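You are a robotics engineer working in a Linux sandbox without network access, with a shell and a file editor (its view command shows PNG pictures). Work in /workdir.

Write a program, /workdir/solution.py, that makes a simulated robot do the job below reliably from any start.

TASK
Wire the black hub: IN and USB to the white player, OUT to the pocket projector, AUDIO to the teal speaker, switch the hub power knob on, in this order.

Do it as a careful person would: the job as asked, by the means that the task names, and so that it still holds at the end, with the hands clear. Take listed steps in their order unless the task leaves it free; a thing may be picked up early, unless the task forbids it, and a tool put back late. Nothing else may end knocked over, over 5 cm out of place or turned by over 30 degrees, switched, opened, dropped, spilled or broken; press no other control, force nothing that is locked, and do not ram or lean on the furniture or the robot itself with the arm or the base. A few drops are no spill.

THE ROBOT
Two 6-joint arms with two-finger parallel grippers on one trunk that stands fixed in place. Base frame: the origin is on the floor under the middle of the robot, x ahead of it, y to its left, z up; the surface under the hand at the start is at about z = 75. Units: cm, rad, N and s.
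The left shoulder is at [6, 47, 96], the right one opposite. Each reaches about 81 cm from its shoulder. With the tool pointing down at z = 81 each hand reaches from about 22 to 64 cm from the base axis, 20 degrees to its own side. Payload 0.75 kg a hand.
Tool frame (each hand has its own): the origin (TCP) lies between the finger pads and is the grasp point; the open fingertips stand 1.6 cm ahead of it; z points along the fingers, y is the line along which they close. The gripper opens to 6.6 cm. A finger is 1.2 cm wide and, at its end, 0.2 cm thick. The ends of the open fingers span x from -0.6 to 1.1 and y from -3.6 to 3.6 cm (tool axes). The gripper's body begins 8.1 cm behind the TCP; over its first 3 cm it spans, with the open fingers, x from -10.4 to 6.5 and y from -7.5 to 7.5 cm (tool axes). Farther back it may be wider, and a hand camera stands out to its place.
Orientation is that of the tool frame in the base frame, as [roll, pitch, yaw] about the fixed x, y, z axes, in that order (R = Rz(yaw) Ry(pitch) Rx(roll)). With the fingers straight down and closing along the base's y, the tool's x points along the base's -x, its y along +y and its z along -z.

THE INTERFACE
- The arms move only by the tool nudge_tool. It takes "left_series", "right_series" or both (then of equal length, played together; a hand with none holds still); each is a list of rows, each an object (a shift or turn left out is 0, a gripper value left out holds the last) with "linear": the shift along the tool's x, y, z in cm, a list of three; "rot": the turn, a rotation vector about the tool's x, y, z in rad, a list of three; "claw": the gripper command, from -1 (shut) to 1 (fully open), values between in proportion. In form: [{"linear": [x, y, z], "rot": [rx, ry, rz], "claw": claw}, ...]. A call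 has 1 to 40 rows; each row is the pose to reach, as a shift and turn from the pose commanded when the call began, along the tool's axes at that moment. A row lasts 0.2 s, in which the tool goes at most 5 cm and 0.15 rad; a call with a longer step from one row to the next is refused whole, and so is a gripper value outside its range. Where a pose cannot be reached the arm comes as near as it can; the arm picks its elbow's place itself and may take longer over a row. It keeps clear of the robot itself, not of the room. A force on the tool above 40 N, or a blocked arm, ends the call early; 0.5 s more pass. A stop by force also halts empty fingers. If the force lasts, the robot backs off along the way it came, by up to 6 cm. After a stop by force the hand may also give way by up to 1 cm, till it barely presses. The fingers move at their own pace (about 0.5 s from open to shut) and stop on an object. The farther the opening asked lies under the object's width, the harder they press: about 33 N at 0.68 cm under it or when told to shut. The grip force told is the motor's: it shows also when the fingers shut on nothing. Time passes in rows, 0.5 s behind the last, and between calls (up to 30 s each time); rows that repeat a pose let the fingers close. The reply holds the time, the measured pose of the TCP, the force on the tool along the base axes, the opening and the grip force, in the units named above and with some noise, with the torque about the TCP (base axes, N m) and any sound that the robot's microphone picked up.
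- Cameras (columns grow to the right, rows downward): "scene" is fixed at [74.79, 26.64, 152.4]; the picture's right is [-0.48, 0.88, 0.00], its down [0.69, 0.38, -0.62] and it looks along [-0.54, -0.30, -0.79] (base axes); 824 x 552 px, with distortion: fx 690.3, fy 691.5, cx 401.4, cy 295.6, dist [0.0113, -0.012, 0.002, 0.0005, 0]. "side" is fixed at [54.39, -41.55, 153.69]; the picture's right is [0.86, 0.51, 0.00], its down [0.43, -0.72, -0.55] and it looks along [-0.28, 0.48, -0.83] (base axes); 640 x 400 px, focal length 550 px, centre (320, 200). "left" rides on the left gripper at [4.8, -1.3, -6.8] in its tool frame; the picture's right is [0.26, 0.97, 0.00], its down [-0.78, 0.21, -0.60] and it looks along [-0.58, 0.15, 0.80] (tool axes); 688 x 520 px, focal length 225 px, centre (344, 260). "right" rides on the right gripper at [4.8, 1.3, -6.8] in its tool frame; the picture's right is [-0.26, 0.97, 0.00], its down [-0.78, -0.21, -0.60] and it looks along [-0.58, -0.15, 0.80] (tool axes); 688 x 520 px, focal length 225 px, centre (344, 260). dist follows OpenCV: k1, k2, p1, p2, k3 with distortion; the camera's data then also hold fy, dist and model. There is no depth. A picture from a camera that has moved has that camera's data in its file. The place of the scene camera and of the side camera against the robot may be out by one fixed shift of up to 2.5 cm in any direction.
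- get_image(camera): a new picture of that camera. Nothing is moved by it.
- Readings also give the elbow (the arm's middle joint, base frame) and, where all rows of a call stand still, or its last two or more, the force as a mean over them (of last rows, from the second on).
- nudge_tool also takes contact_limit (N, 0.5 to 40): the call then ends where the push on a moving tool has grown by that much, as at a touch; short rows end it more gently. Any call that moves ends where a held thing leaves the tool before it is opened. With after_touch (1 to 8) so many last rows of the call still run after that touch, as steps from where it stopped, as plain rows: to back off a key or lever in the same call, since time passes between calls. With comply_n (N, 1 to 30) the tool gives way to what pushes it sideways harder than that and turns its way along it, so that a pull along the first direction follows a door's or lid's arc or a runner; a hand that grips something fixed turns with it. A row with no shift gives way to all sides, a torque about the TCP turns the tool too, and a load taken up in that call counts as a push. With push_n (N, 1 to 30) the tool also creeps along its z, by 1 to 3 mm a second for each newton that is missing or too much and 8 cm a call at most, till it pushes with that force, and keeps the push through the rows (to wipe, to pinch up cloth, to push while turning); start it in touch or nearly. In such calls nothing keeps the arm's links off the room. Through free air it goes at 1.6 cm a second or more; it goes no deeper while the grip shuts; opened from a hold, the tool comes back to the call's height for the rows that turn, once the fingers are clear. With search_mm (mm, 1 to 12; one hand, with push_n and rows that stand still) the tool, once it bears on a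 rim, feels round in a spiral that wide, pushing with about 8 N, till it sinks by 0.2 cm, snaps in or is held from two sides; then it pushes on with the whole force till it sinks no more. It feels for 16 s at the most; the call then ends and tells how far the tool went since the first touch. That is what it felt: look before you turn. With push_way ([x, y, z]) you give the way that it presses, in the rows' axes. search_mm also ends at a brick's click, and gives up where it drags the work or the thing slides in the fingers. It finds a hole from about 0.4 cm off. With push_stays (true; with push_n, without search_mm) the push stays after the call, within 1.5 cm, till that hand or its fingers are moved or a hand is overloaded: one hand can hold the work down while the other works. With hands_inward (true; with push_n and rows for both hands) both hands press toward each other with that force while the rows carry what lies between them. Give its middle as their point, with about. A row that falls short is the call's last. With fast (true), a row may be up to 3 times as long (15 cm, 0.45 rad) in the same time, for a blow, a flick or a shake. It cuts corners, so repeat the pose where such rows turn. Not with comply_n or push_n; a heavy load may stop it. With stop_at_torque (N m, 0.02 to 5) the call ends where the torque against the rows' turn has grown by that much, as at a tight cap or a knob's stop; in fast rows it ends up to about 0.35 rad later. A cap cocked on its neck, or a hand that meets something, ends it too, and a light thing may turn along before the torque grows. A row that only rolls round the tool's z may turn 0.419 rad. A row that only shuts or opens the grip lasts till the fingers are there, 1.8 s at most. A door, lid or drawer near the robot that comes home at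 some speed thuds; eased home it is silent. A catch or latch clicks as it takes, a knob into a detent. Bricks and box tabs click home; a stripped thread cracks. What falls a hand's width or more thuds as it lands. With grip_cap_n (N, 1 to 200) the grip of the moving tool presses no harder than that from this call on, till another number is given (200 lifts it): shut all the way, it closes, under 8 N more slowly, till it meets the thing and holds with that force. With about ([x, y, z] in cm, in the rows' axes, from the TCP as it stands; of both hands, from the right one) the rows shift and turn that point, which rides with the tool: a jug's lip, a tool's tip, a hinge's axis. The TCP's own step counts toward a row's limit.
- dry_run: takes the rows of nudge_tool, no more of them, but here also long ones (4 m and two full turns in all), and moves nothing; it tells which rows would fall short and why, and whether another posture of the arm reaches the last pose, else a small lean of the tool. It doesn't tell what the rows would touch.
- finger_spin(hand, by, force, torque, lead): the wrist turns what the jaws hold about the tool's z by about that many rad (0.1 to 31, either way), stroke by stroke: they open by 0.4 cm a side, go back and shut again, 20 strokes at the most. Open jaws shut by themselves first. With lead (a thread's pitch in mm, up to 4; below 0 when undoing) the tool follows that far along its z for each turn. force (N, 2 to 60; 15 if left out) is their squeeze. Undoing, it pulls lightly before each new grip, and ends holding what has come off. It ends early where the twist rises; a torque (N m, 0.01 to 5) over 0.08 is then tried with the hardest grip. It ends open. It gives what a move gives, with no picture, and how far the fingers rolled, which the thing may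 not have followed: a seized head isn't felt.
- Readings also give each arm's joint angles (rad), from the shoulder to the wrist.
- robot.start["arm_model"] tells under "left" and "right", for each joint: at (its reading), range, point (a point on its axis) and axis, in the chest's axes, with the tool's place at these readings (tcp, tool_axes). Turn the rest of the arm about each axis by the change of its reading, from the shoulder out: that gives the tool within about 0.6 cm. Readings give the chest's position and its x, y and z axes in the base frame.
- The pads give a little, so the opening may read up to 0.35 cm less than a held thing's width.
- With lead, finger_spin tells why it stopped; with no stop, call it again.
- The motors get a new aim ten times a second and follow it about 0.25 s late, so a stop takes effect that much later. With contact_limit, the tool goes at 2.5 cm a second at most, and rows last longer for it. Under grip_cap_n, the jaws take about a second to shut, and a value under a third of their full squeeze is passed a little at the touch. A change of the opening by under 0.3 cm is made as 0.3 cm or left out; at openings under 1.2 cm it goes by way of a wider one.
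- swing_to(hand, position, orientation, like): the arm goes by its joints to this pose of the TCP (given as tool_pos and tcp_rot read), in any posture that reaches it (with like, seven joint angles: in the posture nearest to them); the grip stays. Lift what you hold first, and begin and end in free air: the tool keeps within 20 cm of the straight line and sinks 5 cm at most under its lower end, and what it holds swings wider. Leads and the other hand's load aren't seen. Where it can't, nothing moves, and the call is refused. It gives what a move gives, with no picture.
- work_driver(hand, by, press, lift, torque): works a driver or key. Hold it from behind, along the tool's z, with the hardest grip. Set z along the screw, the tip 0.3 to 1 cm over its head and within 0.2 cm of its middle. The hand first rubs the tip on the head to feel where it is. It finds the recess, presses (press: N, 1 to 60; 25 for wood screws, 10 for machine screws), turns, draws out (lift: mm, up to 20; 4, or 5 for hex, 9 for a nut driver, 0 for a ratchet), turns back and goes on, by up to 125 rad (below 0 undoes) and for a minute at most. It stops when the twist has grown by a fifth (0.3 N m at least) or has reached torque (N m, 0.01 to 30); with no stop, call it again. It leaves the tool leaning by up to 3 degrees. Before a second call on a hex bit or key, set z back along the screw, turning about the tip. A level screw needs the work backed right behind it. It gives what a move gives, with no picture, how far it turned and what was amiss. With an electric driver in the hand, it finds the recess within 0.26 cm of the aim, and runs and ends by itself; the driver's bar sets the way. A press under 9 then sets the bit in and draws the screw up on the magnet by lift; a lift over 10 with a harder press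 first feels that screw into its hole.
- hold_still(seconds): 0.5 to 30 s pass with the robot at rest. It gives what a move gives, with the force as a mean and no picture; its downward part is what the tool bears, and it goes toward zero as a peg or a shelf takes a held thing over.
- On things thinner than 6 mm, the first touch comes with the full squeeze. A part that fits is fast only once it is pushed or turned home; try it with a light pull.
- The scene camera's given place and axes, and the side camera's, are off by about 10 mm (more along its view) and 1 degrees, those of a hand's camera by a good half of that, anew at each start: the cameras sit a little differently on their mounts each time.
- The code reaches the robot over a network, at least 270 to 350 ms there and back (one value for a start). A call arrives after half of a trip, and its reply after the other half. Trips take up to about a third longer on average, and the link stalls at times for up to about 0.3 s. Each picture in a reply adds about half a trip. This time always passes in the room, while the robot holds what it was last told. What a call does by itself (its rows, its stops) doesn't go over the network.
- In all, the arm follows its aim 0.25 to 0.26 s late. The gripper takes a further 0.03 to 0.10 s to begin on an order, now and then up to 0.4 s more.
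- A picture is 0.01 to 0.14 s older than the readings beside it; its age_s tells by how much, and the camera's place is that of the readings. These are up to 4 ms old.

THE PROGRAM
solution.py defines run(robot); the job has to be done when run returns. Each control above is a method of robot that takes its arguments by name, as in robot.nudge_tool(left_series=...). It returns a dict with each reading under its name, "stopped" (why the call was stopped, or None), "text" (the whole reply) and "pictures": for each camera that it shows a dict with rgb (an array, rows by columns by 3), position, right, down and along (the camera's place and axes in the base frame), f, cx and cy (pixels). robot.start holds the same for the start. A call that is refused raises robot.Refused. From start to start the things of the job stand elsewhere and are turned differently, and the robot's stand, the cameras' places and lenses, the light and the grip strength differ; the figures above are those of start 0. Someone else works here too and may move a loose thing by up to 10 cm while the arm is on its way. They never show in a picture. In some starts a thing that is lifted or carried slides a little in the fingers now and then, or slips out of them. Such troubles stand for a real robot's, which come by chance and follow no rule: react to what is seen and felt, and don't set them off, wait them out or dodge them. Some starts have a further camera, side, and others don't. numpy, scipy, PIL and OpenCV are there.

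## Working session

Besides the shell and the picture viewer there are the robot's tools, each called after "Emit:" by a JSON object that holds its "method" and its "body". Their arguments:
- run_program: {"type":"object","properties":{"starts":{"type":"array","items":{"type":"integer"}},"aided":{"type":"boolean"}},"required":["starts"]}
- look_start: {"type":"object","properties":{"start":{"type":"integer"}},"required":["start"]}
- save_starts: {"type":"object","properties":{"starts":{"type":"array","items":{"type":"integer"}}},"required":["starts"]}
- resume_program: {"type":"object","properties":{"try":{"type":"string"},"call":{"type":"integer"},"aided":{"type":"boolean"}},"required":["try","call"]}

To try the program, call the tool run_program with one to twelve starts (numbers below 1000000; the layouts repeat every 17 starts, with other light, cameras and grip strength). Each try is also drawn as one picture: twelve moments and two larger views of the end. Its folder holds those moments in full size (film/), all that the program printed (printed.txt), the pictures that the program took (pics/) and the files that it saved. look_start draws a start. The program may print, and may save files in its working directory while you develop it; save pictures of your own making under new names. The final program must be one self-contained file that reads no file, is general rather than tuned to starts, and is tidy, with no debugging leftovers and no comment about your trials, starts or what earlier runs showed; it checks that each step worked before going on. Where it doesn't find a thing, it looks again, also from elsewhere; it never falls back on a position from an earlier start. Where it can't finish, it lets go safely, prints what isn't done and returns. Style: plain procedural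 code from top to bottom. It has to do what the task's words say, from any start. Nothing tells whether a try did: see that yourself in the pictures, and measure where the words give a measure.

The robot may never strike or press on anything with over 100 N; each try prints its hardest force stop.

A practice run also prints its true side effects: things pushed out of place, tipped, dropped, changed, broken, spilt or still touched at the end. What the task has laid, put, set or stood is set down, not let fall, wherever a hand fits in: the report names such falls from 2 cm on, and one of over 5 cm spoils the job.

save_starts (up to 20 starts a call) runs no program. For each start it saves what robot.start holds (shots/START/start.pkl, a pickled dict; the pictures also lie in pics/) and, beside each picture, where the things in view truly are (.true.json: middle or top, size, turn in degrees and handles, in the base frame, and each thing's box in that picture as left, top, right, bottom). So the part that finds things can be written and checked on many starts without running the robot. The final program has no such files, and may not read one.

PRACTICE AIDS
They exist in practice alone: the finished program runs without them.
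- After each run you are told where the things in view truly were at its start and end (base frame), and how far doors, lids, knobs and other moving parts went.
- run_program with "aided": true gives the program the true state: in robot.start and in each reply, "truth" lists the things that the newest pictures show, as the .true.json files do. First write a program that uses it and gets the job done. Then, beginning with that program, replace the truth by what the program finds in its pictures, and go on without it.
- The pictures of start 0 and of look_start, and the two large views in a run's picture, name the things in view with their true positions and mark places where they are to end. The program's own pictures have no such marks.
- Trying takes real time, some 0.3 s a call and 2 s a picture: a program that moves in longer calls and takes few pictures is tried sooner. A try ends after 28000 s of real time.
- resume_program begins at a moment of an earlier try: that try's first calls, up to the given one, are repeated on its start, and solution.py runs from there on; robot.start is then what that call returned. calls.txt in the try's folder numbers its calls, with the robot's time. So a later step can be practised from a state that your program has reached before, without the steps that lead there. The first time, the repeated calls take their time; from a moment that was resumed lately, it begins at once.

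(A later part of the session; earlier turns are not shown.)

```bash
cd /workdir; cat src/f_job.py
```

```text
# ---------------------------------------------------------------- planning a grip

PAD = np.array([0.3, 0, 1.15])
TILTS = np.radians([25, 30, 35, 18, 10, 40])
# Places for the pads, measured back from the body's front face, the best first.
BACKS = (1.5, 2.0, 1.15, 2.5)
LEANS = np.array([0, 0.08, -0.08, 0.18, -0.18, 0.35, -0.35])
PLAY = 0.8
CARRY_HEIGHT = 8.5
# The patch of table that a plug and the fingers round it take up.
BERTH = np.array([(x, y, 0) for x in np.linspace(-4.5, 1, 16) for y in np.linspace(-2, 2, 13)])


def hand_points(hand, opening):
    """Points on the outside of the fingers, the rail, the wrist and the camera, in the tool frame."""
    profile = ((1.6, -0.1, 1.1, 0.25), (0, -0.7, 1.2, 0.7), (-1, -1.2, 1.4, 1.0), (-2, -1.8, 1.7, 1.5),
               (-3, -2.3, 2.1, 1.95), (-4, -2.8, 2.9, 2.35), (-5, -2.9, 3.0, 2.65), (-6, -2.2, 2.2, 2.7))
    points = [(x, side * (opening / 2 + thick), z) for z, front, rear, thick in profile
              for x in np.linspace(front, rear, 4) for side in (-1, 1)]
    points += product(np.linspace(-2.6, 2.4, 5), np.linspace(-7.5, 7.5, 11), (-7.6, -9, -10.4))
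    points += product((-10.4, -7, -3.5, 0, 3.5), (-3.5, 3.5), (-10, -13, -16, -20))
    return np.array(points + [(x, -SIDE[hand] * y, z) for x, z in ((5.2, -7.2), (6.2, -8.3)) for y in (0, 3.2)])


def drop_of(hand, R, opening):
    """How far the hand reaches below its TCP."""
    return -(hand_points(hand, opening) @ R[2]).min()


def room_at(points):
    """Distance from these points to the devices and to the plugs that are in."""
    boxes = np.array(list(FIXTURES) + [seated_box(name) for name in S.done])
    return np.maximum(boxes[:, 0] - points[:, None], points[:, None] - boxes[:, 1]).max(2).min()


def clearance(hand, p, R, opening):
    return room_at(hand_points(hand, opening) @ R.T + p)


def roll_of(colour, R, lean=0.0):
    """How far a flat plug's width is rolled out of the level, or out of this lean."""
    return wrap(2 * (np.arctan2(R[2, 1], R[2, 2]) - lean)) / 2 * LEADS[colour].flat


def span_of(colour, R, lean=0.0):
    """Width and height of a plug's body that is turned like this, for a hand with this lean."""
    lead, roll = LEADS[colour], abs(roll_of(colour, R, lean))
    core = np.array([[lead.width, lead.height], [lead.height, lead.width]]) - 0.4
    return core @ (np.cos(roll), np.sin(roll)) + 0.4


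def grip_pose(colour, plug, style):
    """Tool pose with the pads on the plug's sides and the fingertips just above what it lies on."""
    along = turn(heading_of(plug.R) * Z) @ turn(-np.arcsin(plug.R[2, 0]) * Y)
    R = along @ turn(style.lean * X) @ tool_axes(np.pi * style.reversed, style.tilt)
    point = plug.p - plug.R[:, 0] * style.back
    p = point - R @ PAD
    p[2] = max(point[2] - span_of(colour, plug.R)[1] / 2 - 0.25, 0) + 0.08 + drop_of(style.hand, R, style.opening)
    sideways = R[:, 1] * [1, 1, 0]
    return p + sideways * ((point - p) @ R[:, 1]) / (sideways @ R[:, 1]), R


def grip_styles(colour, plug, hands, back, reverse=False, on_edge=False):
    """The ways in which a hand can take this plug by its narrow sides, or else on edge; the plainest first."""
    roll = roll_of(colour, plug.R, on_edge * np.pi / 2)
    leans = [lean for lean in LEANS + roll - np.clip(roll, -0.2, 0.2) if abs(lean) < 0.72 and abs(lean - roll) < 0.36]
    for lean, hand, tilt in product(leans, hands, TILTS):
        opening = span_of(colour, plug.R, lean)[0] + PLAY * np.cos(lean) ** 2
        style = SimpleNamespace(hand=hand, tilt=tilt, lean=lean, back=back, reversed=reverse, opening=opening)
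        p, R = grip_pose(colour, plug, style)
        if clearance(hand, p, R, opening) > 0.15 and reaches(hand, p, R):
            yield style


def hold_of(plug, p, R, on_edge=False):
    """The plug's pose in the tool frame, once the pads have squared and centred it."""
    along = R.T @ plug.R[:, 0] * [1, 0, 1]
    along /= norm(along)
    across = Y * np.sign((R.T @ np.cross(Z, plug.R[:, 0]))[1])
    axes = np.array([along, across, np.cross(along, across)]).T
    return SimpleNamespace(p=R.T @ (plug.p - p) * [1, 0, 1], R=axes @ turn(on_edge * np.pi / 2 * X))


def carrying(hold, p, R):
    """Tool pose that puts the held plug at this pose."""
    tool = R @ hold.R.T
    return p - tool @ hold.p, tool


def seated_pose(colour, hand, hold, socket):
    """Tool pose with the held plug home in the socket; None if that is out of reach."""
    for roll in (0,) if LEADS[colour].flat else (0, 0.15, 0.3, 0.45):
        pose = carrying(hold, socket_at(socket), turn(-roll * SIDE[hand] * X))
        if reaches(hand, *pose):
            return pose
    return None


def hands_for(socket):
    return HANDS if SOCKETS[socket][1] > 0 else HANDS[::-1]


def direct_style(colour, plug, socket, back):
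    """A grip with which one hand brings the plug from where it lies into the socket."""
    for style in grip_styles(colour, plug, hands_for(socket), back):
        pose = seated_pose(colour, style.hand, hold_of(plug, *grip_pose(colour, plug, style)), socket)
        if pose and clearance(style.hand, *pose, LEADS[colour].width) > 0.1:
            return style
    return None


def grip_places(colour, plugs, views):
    """Cost, plug and place along it for each grip; those clear of cords and not yet tried come first."""
    places = []
    for order, plug in enumerate(sorted(plugs, key=lambda plug: -middle_of(plug)[0])):
        half, level = span_of(colour, plug.R)[0] / 2, turn(heading_of(plug.R) * Z)
        sweep = np.array([(x, side * (half + y), z) for x in np.linspace(-0.8, 0.8, 9) for side in (-1, 1)
                          for y in (0.35, 0.6) for z in (-0.35, -0.35, 0.5, 1.5, 2.5)]) @ level.T
        for rank, back in enumerate(BACKS):
            tried = sum(0.2 * (back == old) + 0.4 * (norm(middle - middle_of(plug)) < 2) for middle, old in S.grips)
            cords = clutter(views, sweep + plug.p - plug.R[:, 0] * back)
            places.append((5 * cords + 0.12 * rank + 0.3 * order + tried, plug, back))
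            note('place', order, back, cords, tried)
    return sorted(places, key=lambda place: place[0])


def choose_grip(colour, plugs, views, socket):
    """A plug, a way to take it, and whether that hand can go straight on to the socket."""
    places = grip_places(colour, plugs, views)
    for cost, plug, back in places:
        style = direct_style(colour, plug, socket, back) if cost < places[0][0] + 1 else None
        if style:
            return plug, style, True
    for on_edge, reverse, (_, plug, back) in product((False, True), (False, True), places):
        for style in grip_styles(colour, plug, hands_for(socket), back, reverse, on_edge):
            if resting_pose(colour, style.hand, hold_of(plug, *grip_pose(colour, plug, style), on_edge), socket, plug):
                return plug, style, False
    raise Miss("no hand can take a plug where it lies")


def lying_at(colour, x, y, heading):
    return SimpleNamespace(p=np.array([x, y, LEADS[colour].height / 2]), R=turn(heading * Z))


@cache
def serves(colour, socket, spot):
    """Whether a plug that lies at this spot can be brought straight into the socket."""
    return direct_style(colour, lying_at(colour, *spot), socket, BACKS[0]) is not None


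def relay_spots(colour, socket, was):
    """Clear spots from which a plug can go straight to the socket, the best first."""
    spots = []
    for spot in product((-9, -12, -15), SOCKETS[socket][1] + np.arange(-10, 11, 4), (0, 0.7, -0.7, 1.3, -1.3)):
        plug = lying_at(colour, *spot)
        cords = clutter([S.overview], plug.p + BERTH @ plug.R.T)
        spots.append((12 * cords + 0.03 * (norm(plug.p - was.p) - spot[0]) + 0.25 * abs(spot[2]), spot))
    return (lying_at(colour, *spot) for _, spot in sorted(spots) if serves(colour, socket, spot))


def leaning_spots(colour, socket, was):
    """Places at which to lean over a plug held on edge: near where it lay, so that its cord stays slack."""
    spots = []
    for dx, dy, swing in product((0, -3, 3, -6, 6), (0, 3, -3, 6, -6), np.linspace(-1.2, 1.2, 7)):
        plug = lying_at(colour, was.p[0] + dx, was.p[1] + dy, heading_of(was.R) + swing)
        berth = plug.p + BERTH @ plug.R.T
        if berth[:, 0].min() < -20 or room_at(berth) < 0:
            continue
        cords = clutter([S.overview], berth[np.abs((berth - was.p) @ np.cross(Z, was.R[:, 0])) > 1.1])
        strain = 0.12 * norm(plug.p - was.p - 3 * (plug.R - was.R)[:, 0]) + 0.5 * abs(swing)
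        for lean in (0.72, -0.72):
            R = plug.R @ turn((np.pi / 2 + lean) * X)
            tried = sum(1 + (norm(old - R) < 0.4) for old in S.lays if roll_of(colour, old) * lean < 0)
            spots.append((8 * cords + strain + tried + 0.002 * lean * SOCKETS[socket][1], plug.p, R))
    return (SimpleNamespace(p=p, R=R) for _, p, R in sorted(spots, key=lambda spot: spot[0]))


def resting_pose(colour, hand, hold, socket, was):
    """Tool pose that lays the held plug down in a better way than it was lying; None if there is none."""
    on_edge = abs(hold.R[1, 1]) < 0.7
    opening = (LEADS[colour].height if on_edge else LEADS[colour].width) + 1.2
    for spot in (leaning_spots if on_edge else relay_spots)(colour, socket, was):
        p, R = carrying(hold, np.r_[spot.p[:2], span_of(colour, spot.R)[1] / 2 + 0.2], spot.R)
        p[2] = max(p[2], drop_of(hand, R, opening) + 0.3)
        if clearance(hand, p, R, opening) > 0.3 and reaches(hand, p, R):
            return p, R
    return None


# ---------------------------------------------------------------- taking and laying down

# Views of the table before the devices, for the left hand: x, y, distance, heading and tilt.
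OUTLOOKS = ((-11, 19, 30, -0.26, -0.15), (-8, 8, 22, -0.26, 0.1), (-17, 22, 22, 0.4, 0),
            (-7, 28, 22, -0.8, 0.1), (-17, 4, 22, -0.26, -0.1))


def use(hand):
    """Only one hand is over the work at a time."""
    if S.working not in (None, hand):
        park(S.working)
    S.working = hand


def bearing(hand, point):
    """The heading from this arm's shoulder to the point."""
    way = point - to_board(S.arm[hand].points[1], np.eye(3))[0]
    return float(np.arctan2(way[1], way[0]))


def search(colour, hands):
    """Look over the table till a loose plug of this lead shows; returns the plugs and two close views."""
    for hand in hands:
        use(hand)
        side = SIDE[hand]
        for x, y, distance, heading, tilt in OUTLOOKS:
            DEV.tag = 'search'
            S.overview = look_at(hand, (x, y * side, 0), distance, tool_axes(heading * side, tilt), 2.0)
            glimpses = [plug for plug in find_plugs([S.overview], colour) if plug.support > 0.3]
            note('search', colour, *[brief(plug) for plug in glimpses])
            for glimpse in glimpses:
                target = np.mean([middle_of(plug) for plug in glimpses if norm(plug.p - glimpse.p) < 7], 0)
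                DEV.tag = 'close'
                views = [look_at(hand, target, 17, tool_axes(bearing(hand, target), tilt, lean))
                         for tilt, lean in ((0.15, -0.2), (0.45, 0.2))]
                plugs = find_plugs(views, colour)
                note('close', colour, *[brief(plug) for plug in plugs])
                plugs = [plug for plug in plugs if plug.support > 0.5]
                if plugs:
                    return plugs[:2], views
    raise Trouble(f"no loose plug of the {colour} lead is in sight")


def follow(hand, colour, plug, least):
    """The plug as the hand's camera sees it now."""
    doubt = (0.35, 0.35, 0.04, 0.02, 0.025, 0.12) if plug.on_table else (0.35, 0.35, 0.12, 0.1, 0.08, 0.12)
    seen = fit_plug([look(hand)], colour, plug.p, plug.R, doubt, 8)
    seen.on_table = plug.on_table
    note(DEV.tag, brief(seen), 'moved', seen.p - plug.p)
    truth_note(colour, seen)
    if seen.support < least:
        raise Miss("the plug is not where it was")
    return seen


def carry(hand, poses, step):
    if not move(hand, poses, step=step):
        raise Miss("the move with the plug was stopped")


def lift(hand, plug):
    """Draw the plug back from under what may cross it, out from under the sockets, and up."""
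    p, R = tool_pose(hand)
    shift = 1.2 * Z - 2.5 * plug.R[:, 0] * [1, 1, 0]
    shift[0] = min(shift[0], max(-7 - middle_of(plug)[0], 0))
    shifts = [shift]
    if any(abs(SOCKETS[name][1] - middle_of(plug)[1] - shift[1]) < 5 for name in S.done):
        shifts.append(shift + X * min(-8 - middle_of(plug)[0] - shift[0], 0))
    shifts.append(shifts[-1] * [1, 1, 0] + max(CARRY_HEIGHT - plug.p[2], 1.2) * Z)
    carry(hand, [(p + shift, R) for shift in shifts], 1.2)


def take(colour, plug, style):
    """Grip the plug and lift it; True if it is held well enough to be plugged in."""
    hand, lead, opening = style.hand, LEADS[colour], style.opening
    use(hand)
    S.grips.append((middle_of(plug), style.back))
    p, R = grip_pose(colour, plug, style)
    move(hand, [(p - R[:, 2] * 5.5 + height * Z, R) for height in (4, 0)], opening=opening)
    DEV.tag = 'near'
    plug = follow(hand, colour, plug, 0.4)
    p, R = grip_pose(colour, plug, style)
    glide(hand, p, R, R[:, 2], (2.2, 1.2, 0.5, 0))
    DEV.tag = 'down'
    plug = follow(hand, colour, plug, 0.25)
    pinched = grip(hand, 0) > lead.width
    if pinched:
        # A cord lies against the plug: grip above it.
        note('PINCHED', S.arm[hand].opening)
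        grip(hand, opening)
        move(hand, [(p + 1.5 * Z, R)])
        glide(hand, p + 0.45 * Z, R, -Z, (0.4, 0))
        grip(hand, 0)
    closed = S.arm[hand].opening
    on_edge = lead.flat and closed < lead.height + 0.1
    if not lead.height - 0.35 < closed < lead.width + 0.3:
        raise Miss(f"the fingers closed to {closed:.2f} cm")
    DEV.tag = 'gripped'
    view = look(hand)
    p, R = tool_pose(hand)
    doubt = (0.3, 0.15, 0.1, 0.015, 0.08, 0.015)
    if plug.on_table and not on_edge:
        plug.p[2], plug.R = lead.height / 2, turn(heading_of(plug.R) * Z)
        doubt = (0.3, 0.15, 0.006, 0.015, 0.006, 0.015)
    hold = hold_of(plug, p, R, on_edge)
    plug = fit_plug([view], colour, p + R @ hold.p, R @ hold.R, doubt, 6)
    note('gripped', closed, 'prior', hold.p, 'fit', R.T @ (plug.p - p), np.degrees(turn_of(hold.R.T @ R.T @ plug.R)), plug.support)
    truth_note(colour, plug)
    S.taken, S.hold = plug, SimpleNamespace(p=R.T @ (plug.p - p), R=R.T @ plug.R)
    DEV.views[-1].update(hold=vars(S.hold), colour=colour)
    lift(hand, plug)
    return not (pinched or on_edge)


def check_hold(colour, hand):
    """Look at the held plug; returns its pose in the tool frame as it is now."""
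    DEV.tag = 'held'
    view = look(hand)
    if S.arm[hand].opening < LEADS[colour].width - 0.45:
        raise Miss("the plug slipped in the fingers")
    p, R = tool_pose(hand)
    was, pivot = (p + R @ S.hold.p, R @ S.hold.R), (S.hold.p - PAD) @ S.hold.R[:, 0]
    firm = fit_plug([view], colour, *was, (0.025, 0.06, 0.025, 0.015, 0.025, 0.012), 6, pivot)
    slid = fit_plug([view], colour, *was, (0.3, 0.1, 0.3, 0.02, 0.2, 0.02), 14, pivot)
    plug = slid if slid.support > firm.support + 0.17 else firm
    DEV.views[-1].update(hold=vars(S.hold), colour=colour)
    note('held', *[x for f in (firm, slid) for x in (was[1].T @ (f.p - was[0]), np.degrees(turn_of(was[1].T @ f.R)).round(1), f.support)], 'SLID' if plug is slid else '')
    if plug.support < 0.28:
        raise Miss("the plug has turned in the fingers")
    hold = SimpleNamespace(p=R.T @ (plug.p - p), R=R.T @ plug.R)
    if plug is slid:
        S.hold = hold
    return hold


def let_go(hand, opening):
    """Open the fingers and draw them back and up."""
    S.hold = None
    grip(hand, opening)
    p, R = tool_pose(hand)
    move(hand, [(p - R[:, 2] * 2.5 + 1.5 * Z, R)], step=1.0)


def put_down(colour, socket):
    """Lower the held plug to the table, at a clear spot if the hand reaches one."""
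    hand = S.working
    p, R = tool_pose(hand)
    move(hand, [(p - 2 * X, R), (np.r_[p[0] - 2, p[1], CARRY_HEIGHT + 2], R)], step=1.5)
    in_place = np.r_[min(p[0], -11), p[1], drop_of(hand, R, LEADS[colour].width + 1.2) + 0.4], R
    p, R = resting_pose(colour, hand, S.hold, socket, S.taken) or in_place
    S.lays.append(R @ S.hold.R)
    note('PUTDOWN', p, np.degrees([heading_of(R @ S.hold.R), roll_of(colour, R @ S.hold.R)]))
    move(hand, [(p + (CARRY_HEIGHT - 0.6) * Z, R), (p + 1.5 * Z, R)], step=1.5)
    glide(hand, p, R, -Z, (0.6, 0))


def clear_hand(colour, socket):
    """Leave what the working hand holds, and raise it."""
    hand = S.working
    if S.hold and S.arm[hand].opening > 0.6:
        with suppress(Miss):
            put_down(colour, socket)
    if S.hold or S.reply[hand + "_grasp_force"] > 5:
        let_go(hand, max(S.arm[hand].opening, 1.0) + 1.25)
    p, R = tool_pose(hand)
    if p[2] < 10:
        move(hand, [(p - R[:, 2] * 2 + (9 - p[2]) * Z, R)])


# ---------------------------------------------------------------- plugging in

def press(hand, p, R, correction, point, force, rock):
    """Lean on the plug with this force, rocking it about its nose; returns how far it is from home."""
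    shift = correction + (tool_pose(hand)[0][0] - p[0]) * X
    tilts = [turn(rock * axis) for axis in ((Z, -Z, Y, -Y) if rock else ()) for _ in range(2)] + [np.eye(3)] * 3
    send(hand, [creeping_aim(hand, point + tilt @ (p - point) + shift, tilt @ R, X, force, point) for tilt in tilts])
    error = tool_pose(hand)[0] - p
    note('press', force, rock, error, 'F', S.arm[hand].force.round())
    return -error[0]


def push(hand, p, R, correction, socket, forces, rim, beyond):
    """Press ever harder, once more after the snap, unless the plug stays on the rim or slides; returns the gap."""
    gaps = [p[0] - tool_pose(hand)[0][0]]
    for force in forces:
        last = S.snapped
        jammed = force > 15 and gaps[-2] - gaps[-1] < 0.06 and not (last or S.home[socket])
        gaps.append(press(hand, p, R, correction, socket_at(socket), force, 0.03 * jammed))
        on_the_rim = len(gaps) > 3 and gaps[-1] > rim and gaps[-3] - gaps[-1] < 0.07
        if last or on_the_rim or gaps[-1] < -beyond or S.reply["stopped"]:
            break
    note('RESULT', socket, 'snap' if S.snapped else 'NO', force, np.array(gaps))
    if not S.reply["stopped"]:
        here = tool_pose(hand)[0] + correction
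        send(hand, [creeping_aim(hand, here, R, X, share * force, socket_at(socket)) for share in (0.6, 0.3, 0)])
    S.home[socket] |= S.snapped
    return gaps[-1]


def gap_in(view, colour, socket):
    """How far the picture shows a plug standing out of the socket; None if it shows none in it."""
    plug = clearest(fit_plug([view], colour, socket_at(socket) - out * X, np.eye(3),
                             (0.4, 0.04, 0.04, 0.02, 0.08, 0.03), 4) for out in (0, 0.5))
    note("gap", socket, plug.p - socket_at(socket) - LEADS[colour].sunk * X, np.degrees(turn_of(plug.R)), plug.support)
    truth_note(colour, plug)
    gap = LEADS[colour].sunk - plug.p[0]
    return gap if plug.support > 0.4 and -0.4 < gap < LEADS[colour].nose - 0.25 else None


def home_pose(colour, hand, socket):
    """Tool pose that puts the plug into the socket, as it is seen to sit in the fingers now."""
    hold = check_hold(colour, hand)
    p, R = seated_pose(colour, hand, hold, socket) or carrying(hold, socket_at(socket), np.eye(3))
    if clearance(hand, p, R, LEADS[colour].width) < -0.1 or stretch(hand, p, R) > REACH + 0.6:
        raise Miss("the plug has slid in the fingers")
    return p, R


def plug_in(colour, hand, socket):
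    """Bring the held plug before the socket and push it in, trying a little aside where it meets the rim."""
    lead, rise = LEADS[colour], 0
    stand_off = (lead.nose + 1.3) * X
    approach = lead.nose + np.r_[0.9, 0.65, 0.45, 0.3, 0.17, np.arange(0.05, lead.rim - lead.nose - 0.05, -0.125)]
    for height in (CARRY_HEIGHT - SOCKET_Z, 0):
        p, R = home_pose(colour, hand, socket)
        carry(hand, [(p - stand_off + height * Z, R)], 1.5)
    for dy, dz in ((0, 0), (0, 0), (0, 0.13), (0, -0.13), (0.12, 0), (-0.12, 0), (0, 0.27), (0, -0.27)):
        p, R = home_pose(colour, hand, socket)
        p = p + (0, dy, dz + rise)
        S.snapped = S.home[socket] = False
        correction = glide(hand, p, R, X, approach, lead.nose + 0.1)
        gap = push(hand, p, R, correction, socket, range(3, 34, 3), lead.rim, 0.2)
        DEV.tag = 'partly'
        if S.snapped or gap < lead.rim - 0.25 and gap_in(look(hand), colour, socket) is not None:
            return let_go(hand, lead.width + 1.0)
        # A nose that meets the face early lies farther along the camera's line of sight than it seemed, so also lower.
        rise = 0.7 * np.clip(gap + lead.sunk - lead.nose, 0, 0.5)
        carry(hand, [(p - stand_off, R)], 0.5)
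    raise Miss(f"the plug did not go into {socket}")


def shove(colour, socket, gap):
    """Press a plug home that stands out of its socket, with the fingers behind its body."""
    plug = SimpleNamespace(p=socket_at(socket) - gap * X, R=np.eye(3))
    style = next(grip_styles(colour, plug, hands_for(socket), BODY + 1.0), None)
    if style is None:
        raise Miss(f"no hand gets behind the plug in {socket}")
    hand = style.hand
    note('SHOVE', socket, gap, vars(style))
    use(hand)
    p, R = grip_pose(colour, plug, style)
    move(hand, [(p - R[:, 2] * distance, R) for distance in (7, 3.5)], opening=2.2)
    correction = glide(hand, p, R, R[:, 2], (2.2, 1.2, 0.5, 0))
    grip(hand, 0)
    S.snapped = False
    forces = (5, 12, 18, 23) if S.home[socket] and S.shoves == 1 else (5, 12, 18, 23, 27, 30, 33, 33)
    push(hand, p + gap * X, R, correction, socket, forces, np.inf, 1.0)
    let_go(hand, 2.2)
    clear_hand(colour, socket)


def inspect(colour, socket):
    """Look down on the socket, from another side if need be; returns what gap_in does."""
    hand = S.working if SIDE[S.working] * SOCKETS[socket][1] > -5 else OTHER[S.working]
    use(hand)
    target = socket_at(socket) - 2 * X
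    for tilt, lean in ((0.25, 0), (0.45, 0.3), (0.45, -0.3)):
        DEV.tag = 'inspect'
        gap = gap_in(look_at(hand, target, 16, tool_axes(bearing(hand, target) / 2, tilt, lean), 2.0), colour, socket)
        if gap is not None:
            return gap
    return None


def secure(colour, socket):
    """Whether a plug is home in the socket; one that stands out or has not snapped in is pressed home."""
    for _ in range(3):
        gap = inspect(colour, socket)
        if gap is None:
            return False
        pressed_hard = S.shoves > 1
        S.home[socket] = S.home[socket] and gap < 0.35 or pressed_hard and gap < 0.15
        if S.home[socket] and (gap < 0.1 + 0.04 * S.shoves or pressed_hard):
            return True
        S.shoves += 1
        shove(colour, socket, max(gap, 0))
    raise Miss(f"the plug does not snap into {socket}")


def connect(colour, socket):
    """See to it that a plug of this lead sits in the socket."""
    S.done, S.grips, S.lays, S.shoves = [name for name in S.done if name != socket], [], [], 0
    for attempts_left in reversed(range(13)):
        try:
            clear_hand(colour, socket)
            mark(colour)
            if socket in S.home and secure(colour, socket):
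                return S.done.append(socket)
            if not attempts_left:
                break
            S.home.pop(socket, None)
            S.shoves = 0
            plug, style, direct = choose_grip(colour, *search(colour, hands_for(socket)), socket)
            note('PLAN', colour, socket, 'direct' if direct else 'RELAY', style.hand, np.degrees([style.tilt, style.lean]), style.back, style.reversed, brief(plug))
            if take(colour, plug, style) and direct:
                plug_in(colour, style.hand, socket)
        except (Miss, S.robot.Refused) as miss:
            note('MISS', colour, miss)
            print(f"{socket}: {miss}")
    raise Trouble(f"no plug went into {socket}")


# ---------------------------------------------------------------- the knob

KNOB = np.array([5.15, 0, 7.8])
KNOB_ON = -np.pi / 4


def pointer_angle(view):
    """Direction of the red mark on the knob's top; None if it does not show."""
    span = np.linspace(-1.5, 1.5, 61)
    spots = span + 1j * span[:, None]
    red = sample(colour_map(view, "red"), project(view, KNOB + np.dstack([spots.real, spots.imag, 0 * spots.real])))
    middle = 0
    for radius in (0.95, 0.42):
        weight = red * (abs(spots - middle) < radius)
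        if weight.sum() < 20:
            return None
        middle = np.average(spots, weights=weight)
    axis = np.sqrt(np.average((spots - middle) ** 2, weights=weight))
    return float(np.angle(axis * np.sign((axis / middle).real)))


def knob_pose(hand, heading, tilt):
    R = tool_axes(heading, tilt)
    p = KNOB - R @ (0.35, 0, 0.8)
    p[2] = 6.45 + drop_of(hand, R, 2.4)
    return p, R


def knob_stroke():
    """The hand, its tilt and half the widest turn that an arm can make at the knob."""
    for half in (0.85, 0.6, 0.45, 0.3):
        for tilt in np.radians([20, 26, 32, 38]):
            for hand in HANDS:
                if all(reaches(hand, *knob_pose(hand, bearing(hand, KNOB) + end, tilt)) for end in (half, -half)):
                    return hand, tilt, half
    raise Trouble("no hand reaches the knob")


def turn_knob(hand, tilt, sweep):
    """One clockwise stroke."""
    heading = bearing(hand, KNOB)
    p, R = knob_pose(hand, heading + sweep / 2, tilt)
    move(hand, [(p - R[:, 2] * 4, R)])
    glide(hand, p, R, R[:, 2], (1.5, 0.6, 0))
    if grip(hand, 0) > 2.0:
        move(hand, [knob_pose(hand, heading + sweep * share, tilt) for share in np.linspace(0.45, -0.5, 20)])


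def switch_on():
    """Turn the knob stroke by stroke till its mark points to ON."""
    hand, tilt, half = knob_stroke()
    use(hand)
    for lean in (0, 0, 0, 0.15, -0.15, 0, 0.25, -0.25, 0):
        DEV.tag = 'knob'
        angle = pointer_angle(look_at(hand, KNOB, 15, tool_axes(bearing(hand, KNOB), 0.45, lean), 4.0))
        note('knob', hand, np.degrees([tilt, half]), None if angle is None else np.degrees(angle), [t.get('now') for t in DEV.truth or [] if 'knob' in t['name']])
        if angle is None:
            continue
        to_go = wrap(angle - KNOB_ON)
        if to_go < 0.05:
            return
        with suppress(Miss):
            turn_knob(hand, tilt, min(to_go + 0.12, 2 * half))
        let_go(hand, 4.0)
    raise Trouble("the knob's mark does not point to ON")


# ---------------------------------------------------------------- the job

def begin(robot):
    S.robot, S.reply = robot, robot.start
    S.arm = {hand: load_arm(robot.start, hand) for hand in HANDS}
    S.labels, S.sightings = make_labels(), []
    S.shapes = {colour: plug_shape(colour) for colour in LEADS}
    S.guess = np.zeros(len(FIT_DOUBT))
    S.guess[2] = TABLE_HEIGHT
    S.fit, S.doubt = S.guess.copy(), np.diag(FIT_DOUBT ** 2)
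    S.done, S.home, S.hold, S.working, S.snapped = [], {}, None, "left", False


def withdraw():
    """Leave the work with empty hands."""
    if S.hold or S.reply[S.working + "_grasp_force"] > 5:
        let_go(S.working, 3.2)
    park(S.working)


def run(robot):
    begin(robot)
    try:
        for hand in HANDS[::-1]:
            use(hand)
            survey(hand)
        # The second round finds any plug that later work has pulled out.
        for colour, socket in 2 * WIRING:
            connect(colour, socket)
        mark('knob')
        switch_on()
    except (Trouble, robot.Refused) as trouble:
        note('TROUBLE', traceback.format_exc())
        undone = [socket for _, socket in WIRING if socket not in S.done] + ["the power knob"]
        print(f"Stopped: {trouble}. Not done: {', '.join(undone)}.")
    with suppress(Trouble, robot.Refused):
        withdraw()
```

```bash
cd /workdir; cat src/a_head.py src/b_arm.py
```

```text
"""Wire the hub to the player, the projector and the speaker, then switch it on.

All places are in the board frame (cm): x = 0 is the devices' socket face and x runs into
them, y = 0 is the hub's middle and y runs to the left, z = 0 is the table top.
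"""
from contextlib import suppress
from functools import cache
from itertools import product
from types import SimpleNamespace

import cv2
import numpy as np
from scipy.optimize import lsq_linear
from scipy.spatial.transform import Rotation

HANDS = ("left", "right")
SIDE = {"left": 1, "right": -1}
OTHER = {"left": "right", "right": "left"}
X, Y, Z = np.eye(3)
TABLE_HEIGHT = 75.0
FULL_OPENING = 6.6

# Sockets: printed word, y, letter height, ink (1 light, -1 dark), height of the device.
SOCKETS = {
    "hub USB": ("USB", 7.5, 0.95, 1, 6.2),
    "hub IN": ("IN", 2.5, 0.95, 1, 6.2),
    "hub OUT": ("OUT", -2.5, 0.95, 1, 6.2),
    "hub AUDIO": ("AUDIO", -7.5, 0.88, 1, 6.2),
    "player USB": ("USB", 21.7, 0.95, -1, 6.2),
    "player VIDEO": ("VIDEO", 16.3, 0.9, -1, 6.2),
    "projector VIDEO": ("VIDEO", -17.5, 0.9, -1, 6.2),
    "speaker AUDIO": ("AUDIO", -30.53, 0.88, 1, 6.8),
}
SOCKET_Z = 4.6
# The job in its order: the lead's colour and the socket for each plug.
WIRING = (("red", "hub IN"), ("red", "player VIDEO"), ("white", "hub USB"), ("white", "player USB"),
          ("blue", "hub OUT"), ("blue", "projector VIDEO"), ("green", "hub AUDIO"), ("green", "speaker AUDIO"))

S = SimpleNamespace()


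class Trouble(Exception):
    """A step that could not be done."""


class Miss(Trouble):
    """An attempt that failed and may be made again."""


def turn(vector):
    return cv2.Rodrigues(np.asarray(vector, float))[0]


def turn_of(matrix):
    return Rotation.from_matrix(matrix).as_rotvec()


def norm(vector):
    return float(np.linalg.norm(vector))


def wrap(angle):
    return (angle + np.pi) % (2 * np.pi) - np.pi


def tool_axes(heading=0.0, tilt=0.0, lean=0.0):
    """Fingers down, tilted ahead along the heading, the wrist leaning to its right."""
    return turn(heading * Z) @ turn(lean * X) @ turn(-tilt * Y) @ np.diag([-1.0, 1.0, -1.0])


# ---------------------------------------------------------------- arms

JOINTS = [0, 1, 3, 4, 5, 6]
# How far each joint stays behind its command when it rises, and when it falls (rad).
LAG_UP = np.array([3.0, 8.0, 10.0, 1.5, 2.0, 3.0]) / 1000
LAG_DOWN = np.array([-2.5, -19.0, -4.0, -2.0, -6.0, -3.0]) / 1000
# How far the arm hangs below its command at rest.
SAG = np.array([0, 12.0, 6.0, 0, 0, 0]) / 1000
SLACK = np.array([0.6, 0.5, 0.8, 2.0, 2.0, 4.0]) / 1000
STIFFNESS = np.array([63.0, 210.0, 220.0, 60.0, 110.0, 11.0])
WAIST_TORQUE = 6.9
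REACH = 59.2


def read_pose(reply, hand):
    return (np.array(reply[hand + "_tool_pos"], float),
            Rotation.from_euler("xyz", reply[hand + "_tcp_rot"]).as_matrix())


def load_arm(start, hand):
    model = start["arm_model"][hand]
    chest, axes = np.array(start["chest position"]), np.array(start["chest axes"]).T
    spin = np.array(model["axis"])[JOINTS] @ axes.T
    p, R = read_pose(start, hand)
    picture = start["pictures"][hand]
    limits = np.array(model["range"])[JOINTS].T + [[0.04], [-0.04]]
    limits[:, 3], limits[0, 4] = (-2, 2), 0.2
    return SimpleNamespace(
        at=np.array(model["at"])[JOINTS], limits=limits,
        points=chest + np.array(model["point"])[JOINTS] @ axes.T,
        axes=spin / np.linalg.norm(spin, axis=1)[:, None], tcp=p, tool=R,
        eye=R.T @ (picture["position"] - p), eye_axes=R.T @ picture_axes(picture),
        q=np.array(model["at"])[JOINTS], command=(p, R), unsure=0, opening=start[hand + "_opening"])


def picture_axes(picture):
    return Rotation.from_matrix(np.array([picture[k] for k in ("right", "down", "along")]).T).as_matrix()


def forward(hand, q):
    """Tool pose, joint points and joint axes in the base frame."""
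    arm = S.arm[hand]
    R, shift, points, axes = np.eye(3), np.zeros(3), [], []
    for point, axis, angle in zip(arm.points, arm.axes, q - arm.at):
        points.append(R @ point + shift)
        axes.append(R @ axis)
        R = R @ turn(axis * angle)
        shift = points[-1] - R @ point
    return R @ arm.tcp + shift, R @ arm.tool, np.array(points), np.array(axes)


def jacobian(point, points, axes):
    return np.vstack([np.cross(axes, point - points).T, axes.T])


def inverse(hand, p, R, q, limits=None):
    """Joint angles near q for a base frame pose, or the best within the limits; None where there are none."""
    for _ in range(40):
        now_p, now_R, points, axes = forward(hand, q)
        rates, miss = jacobian(now_p, points, axes), np.r_[p - now_p, turn_of(R @ now_R.T)]
        step = np.linalg.solve(rates, miss) if limits is None else lsq_linear(rates, miss, tuple(limits - q), "bvls").x
        size = np.abs(step).max()
        q = q + step * min(1.0, 0.35 / max(size, 1e-9))
        if size < 1e-4:
            return q
    return None


def errors_of(hand):
    """This arm's joint offsets and camera mount errors, as calibrated so far."""
    first = 4 + 12 * HANDS.index(hand)
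    return S.fit[first:first + 6], S.fit[first + 6:first + 9], S.fit[first + 9:first + 12]


def to_board(p, R):
    back = turn(-S.fit[3] * Z)
    return back @ (p - S.fit[:3]), back @ R


def to_base(p, R):
    ahead = turn(S.fit[3] * Z)
    return ahead @ np.asarray(p, float) + S.fit[:3], ahead @ R


def tool_pose(hand, q=None):
    """Where the tool truly is, in the board frame."""
    q = S.arm[hand].q if q is None else q
    return to_board(*forward(hand, q + errors_of(hand)[0])[:2])


def joints_for(hand, p, R, near):
    """Joint readings for a board frame pose; the tool is tilted where the wrist would else be too straight."""
    offsets = errors_of(hand)[0]
    q = inverse(hand, *to_base(p, R), near + offsets, S.arm[hand].limits + offsets)
    if q is None:
        raise Miss(f"the {hand} hand does not reach {np.round(p, 1)}")
    return q - offsets


def stretch(hand, p, R):
    """Distance from the shoulder to the wrist at this tool pose."""
    arm = S.arm[hand]
    p, R = to_base(p, R)
    return norm(p + R @ arm.tool.T @ (arm.points[4] - arm.tcp) - arm.points[1])


def within_reach(hand, p, R, limit):
    """The pose, drawn toward the shoulder as far as the arm's length asks."""
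    p = np.asarray(p, float)
    shoulder = to_board(S.arm[hand].points[1], R)[0]
    for _ in range(4):
        way = (shoulder - p) * [1, 1, 0]
        p = p + way / norm(way) * max(0, stretch(hand, p, R) - limit)
    return p, R


def reaches(hand, p, R):
    """Whether the arm gets to this pose from its usual posture, with room in every joint."""
    if stretch(hand, p, R) > REACH:
        return False
    arm = S.arm[hand]
    q, (p0, R0) = arm.at, tool_pose(hand, arm.at)
    for share in (0.25, 0.5, 0.75, 1):
        pose = within_reach(hand, p0 + (p - p0) * share, turn(turn_of(R @ R0.T) * share) @ R0, REACH)
        q = inverse(hand, *to_base(*pose), q)
        if q is None:
            return False
    q = q - errors_of(hand)[0]
    return bool((q > arm.limits[0] + 0.07).all() and (q < arm.limits[1] - 0.07).all())


def take_readings(reply):
    for hand in HANDS:
        arm = S.arm[hand]
        angles = np.array(reply[hand + "_joint angles"])[JOINTS]
        q = inverse(hand, *read_pose(reply, hand), angles)
        arm.q = angles if q is None else q
        arm.opening = reply[hand + "_opening"]
        arm.force = turn(-S.fit[3] * Z) @ reply.get(hand + "_mean force", reply[hand + "_force"])  # dev
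    S.reply = reply
    S.snapped = S.snapped or "snap" in reply["text"]


def commanded_joints(hand):
    arm = S.arm[hand]
    q = inverse(hand, *arm.command, arm.q)
    return arm.q if q is None else q


def row_poses(hand, aims):
    """The poses of these joint aims, with more between them where a row would be too long."""
    done, waiting = [commanded_joints(hand)], list(aims)
    while waiting:
        (p0, R0), (p, R) = forward(hand, done[-1])[:2], forward(hand, waiting[0])[:2]
        if norm(p - p0) > 4.8 or norm(turn_of(R @ R0.T)) > 0.145 or np.abs(waiting[0] - done[-1]).max() > 0.3:
            waiting.insert(0, (done[-1] + waiting[0]) / 2)
        else:
            done.append(waiting.pop(0))
    return [forward(hand, q)[:2] for q in done[1:]]


def send(hand, aims, opening=None):
    """Play joint aims as rows; True if they ran to their end."""
    arm, poses = S.arm[hand], row_poses(hand, aims)
    for first in range(0, len(poses), 40):
        (p0, R0), part = arm.command, poses[first:first + 40]
        rows = [{"linear": (R0.T @ (p - p0)).tolist(), "rot": turn_of(R0.T @ R).tolist()} for p, R in part]
        if opening is not None:
            rows[0]["claw"] = float(np.clip(2 * opening / FULL_OPENING - 1, -1, 1))
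        take_readings(S.robot.nudge_tool(**{hand + "_series": rows}))
        arm.command = part[-1]
        if S.reply["stopped"] or "out of reach" in S.reply["text"]:
            arm.command, arm.unsure = forward(hand, arm.q + SAG)[:2], 5
            return False
    return True


def aims_along(hand, poses, step):
    """Joint aims that lead the tool straight through the poses in spite of friction, and the angles reached."""
    arm = S.arm[hand]
    (p0, R0), path = tool_pose(hand), [arm.q]
    for p, R in poses:
        shift, spin = np.asarray(p, float) - p0, turn_of(R @ R0.T)
        count = int(np.ceil(max(norm(shift) / step, norm(spin) / 0.1, 1e-6)))
        for k in range(1, count + 1):
            pose = within_reach(hand, p0 + shift * k / count, turn(spin * k / count) @ R0, REACH + 0.6)
            path.append(joints_for(hand, *pose, path[-1]))
        p0, R0 = np.asarray(p, float), R
    lag, aims, anchor = commanded_joints(hand) - arm.q, [], arm.q
    for before, q in zip(path, path[1:]):
        going = np.abs(q - anchor) > SLACK
        wanted = np.where(going, np.where(q > anchor, LAG_UP, LAG_DOWN), lag)
        anchor = np.where(going, q, anchor)
        if not aims or np.abs(wanted - lag).max() > 0.012:
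            aims.append((before + (q - before) * (0.5 if aims else 0.0)) + lag + 0.7 * (wanted - lag))
        lag = wanted
        aims.append(q + lag)
    return aims, path[-1]


def move(hand, poses, step=3.0, opening=None):
    """Go straight through the poses; True if nothing stopped the hand."""
    arm = S.arm[hand]
    aims, end = aims_along(hand, poses, step)
    if not send(hand, aims, opening):
        return False
    if arm.unsure:
        # After a stop the commanded pose is known only roughly; where the next moves end tells it.
        note('unsure', arm.unsure, 1000 * (arm.q - end))
        arm.command = forward(hand, aims[-1] + (arm.q - end) * arm.unsure / 6)[:2]
        arm.unsure -= 1
    return True


def glide(hand, p, R, way, distances, touch=-1):
    """Close in on the pose along one direction, steering out the drift; returns the aim's correction."""
    correction = np.zeros(3)
    for k, distance in enumerate(distances):
        target = p - way * distance
        aims, _ = aims_along(hand, [(target + correction, R)], 1.0)
        if not send(hand, aims[:-1] + [creeping_aim(hand, target + correction, R, way)]):
            raise Miss(f"the {hand} hand was stopped")
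        error = tool_pose(hand)[0] - target
        note('glide', distance, error, correction)
        if distance < touch:
            error -= way * (error @ way)
        correction = np.clip(correction - (0.6 if k else 0.4) * error, -1, 1)
    return correction


def creeping_aim(hand, p, R, way, force=0.0, point=None):
    """Joint aims for a pose reached along this way, pushing along it at that point."""
    q = joints_for(hand, p, R, S.arm[hand].q)
    rising = np.clip((joints_for(hand, p + 0.1 * way, R, q) - q) / 0.001, -1, 1)
    _, _, points, axes = forward(hand, q + errors_of(hand)[0])
    levers = jacobian(to_base(p if point is None else point, R)[0], points, axes)[:3].T @ turn(S.fit[3] * Z) / 100
    torque = levers @ way * force
    # What the first joint cannot give is made up by leaning the push toward the arm's own line.
    excess = torque[0] - np.clip(torque[0], -WAIST_TORQUE, WAIST_TORQUE)
    if excess:
        torque -= levers[:, 1] * excess / levers[0, 1]
    return q + (LAG_UP + LAG_DOWN + (LAG_UP - LAG_DOWN) * rising) / 2 + torque / STIFFNESS


def grip(hand, opening):
    send(hand, [commanded_joints(hand)], opening)
    return S.arm[hand].opening
```

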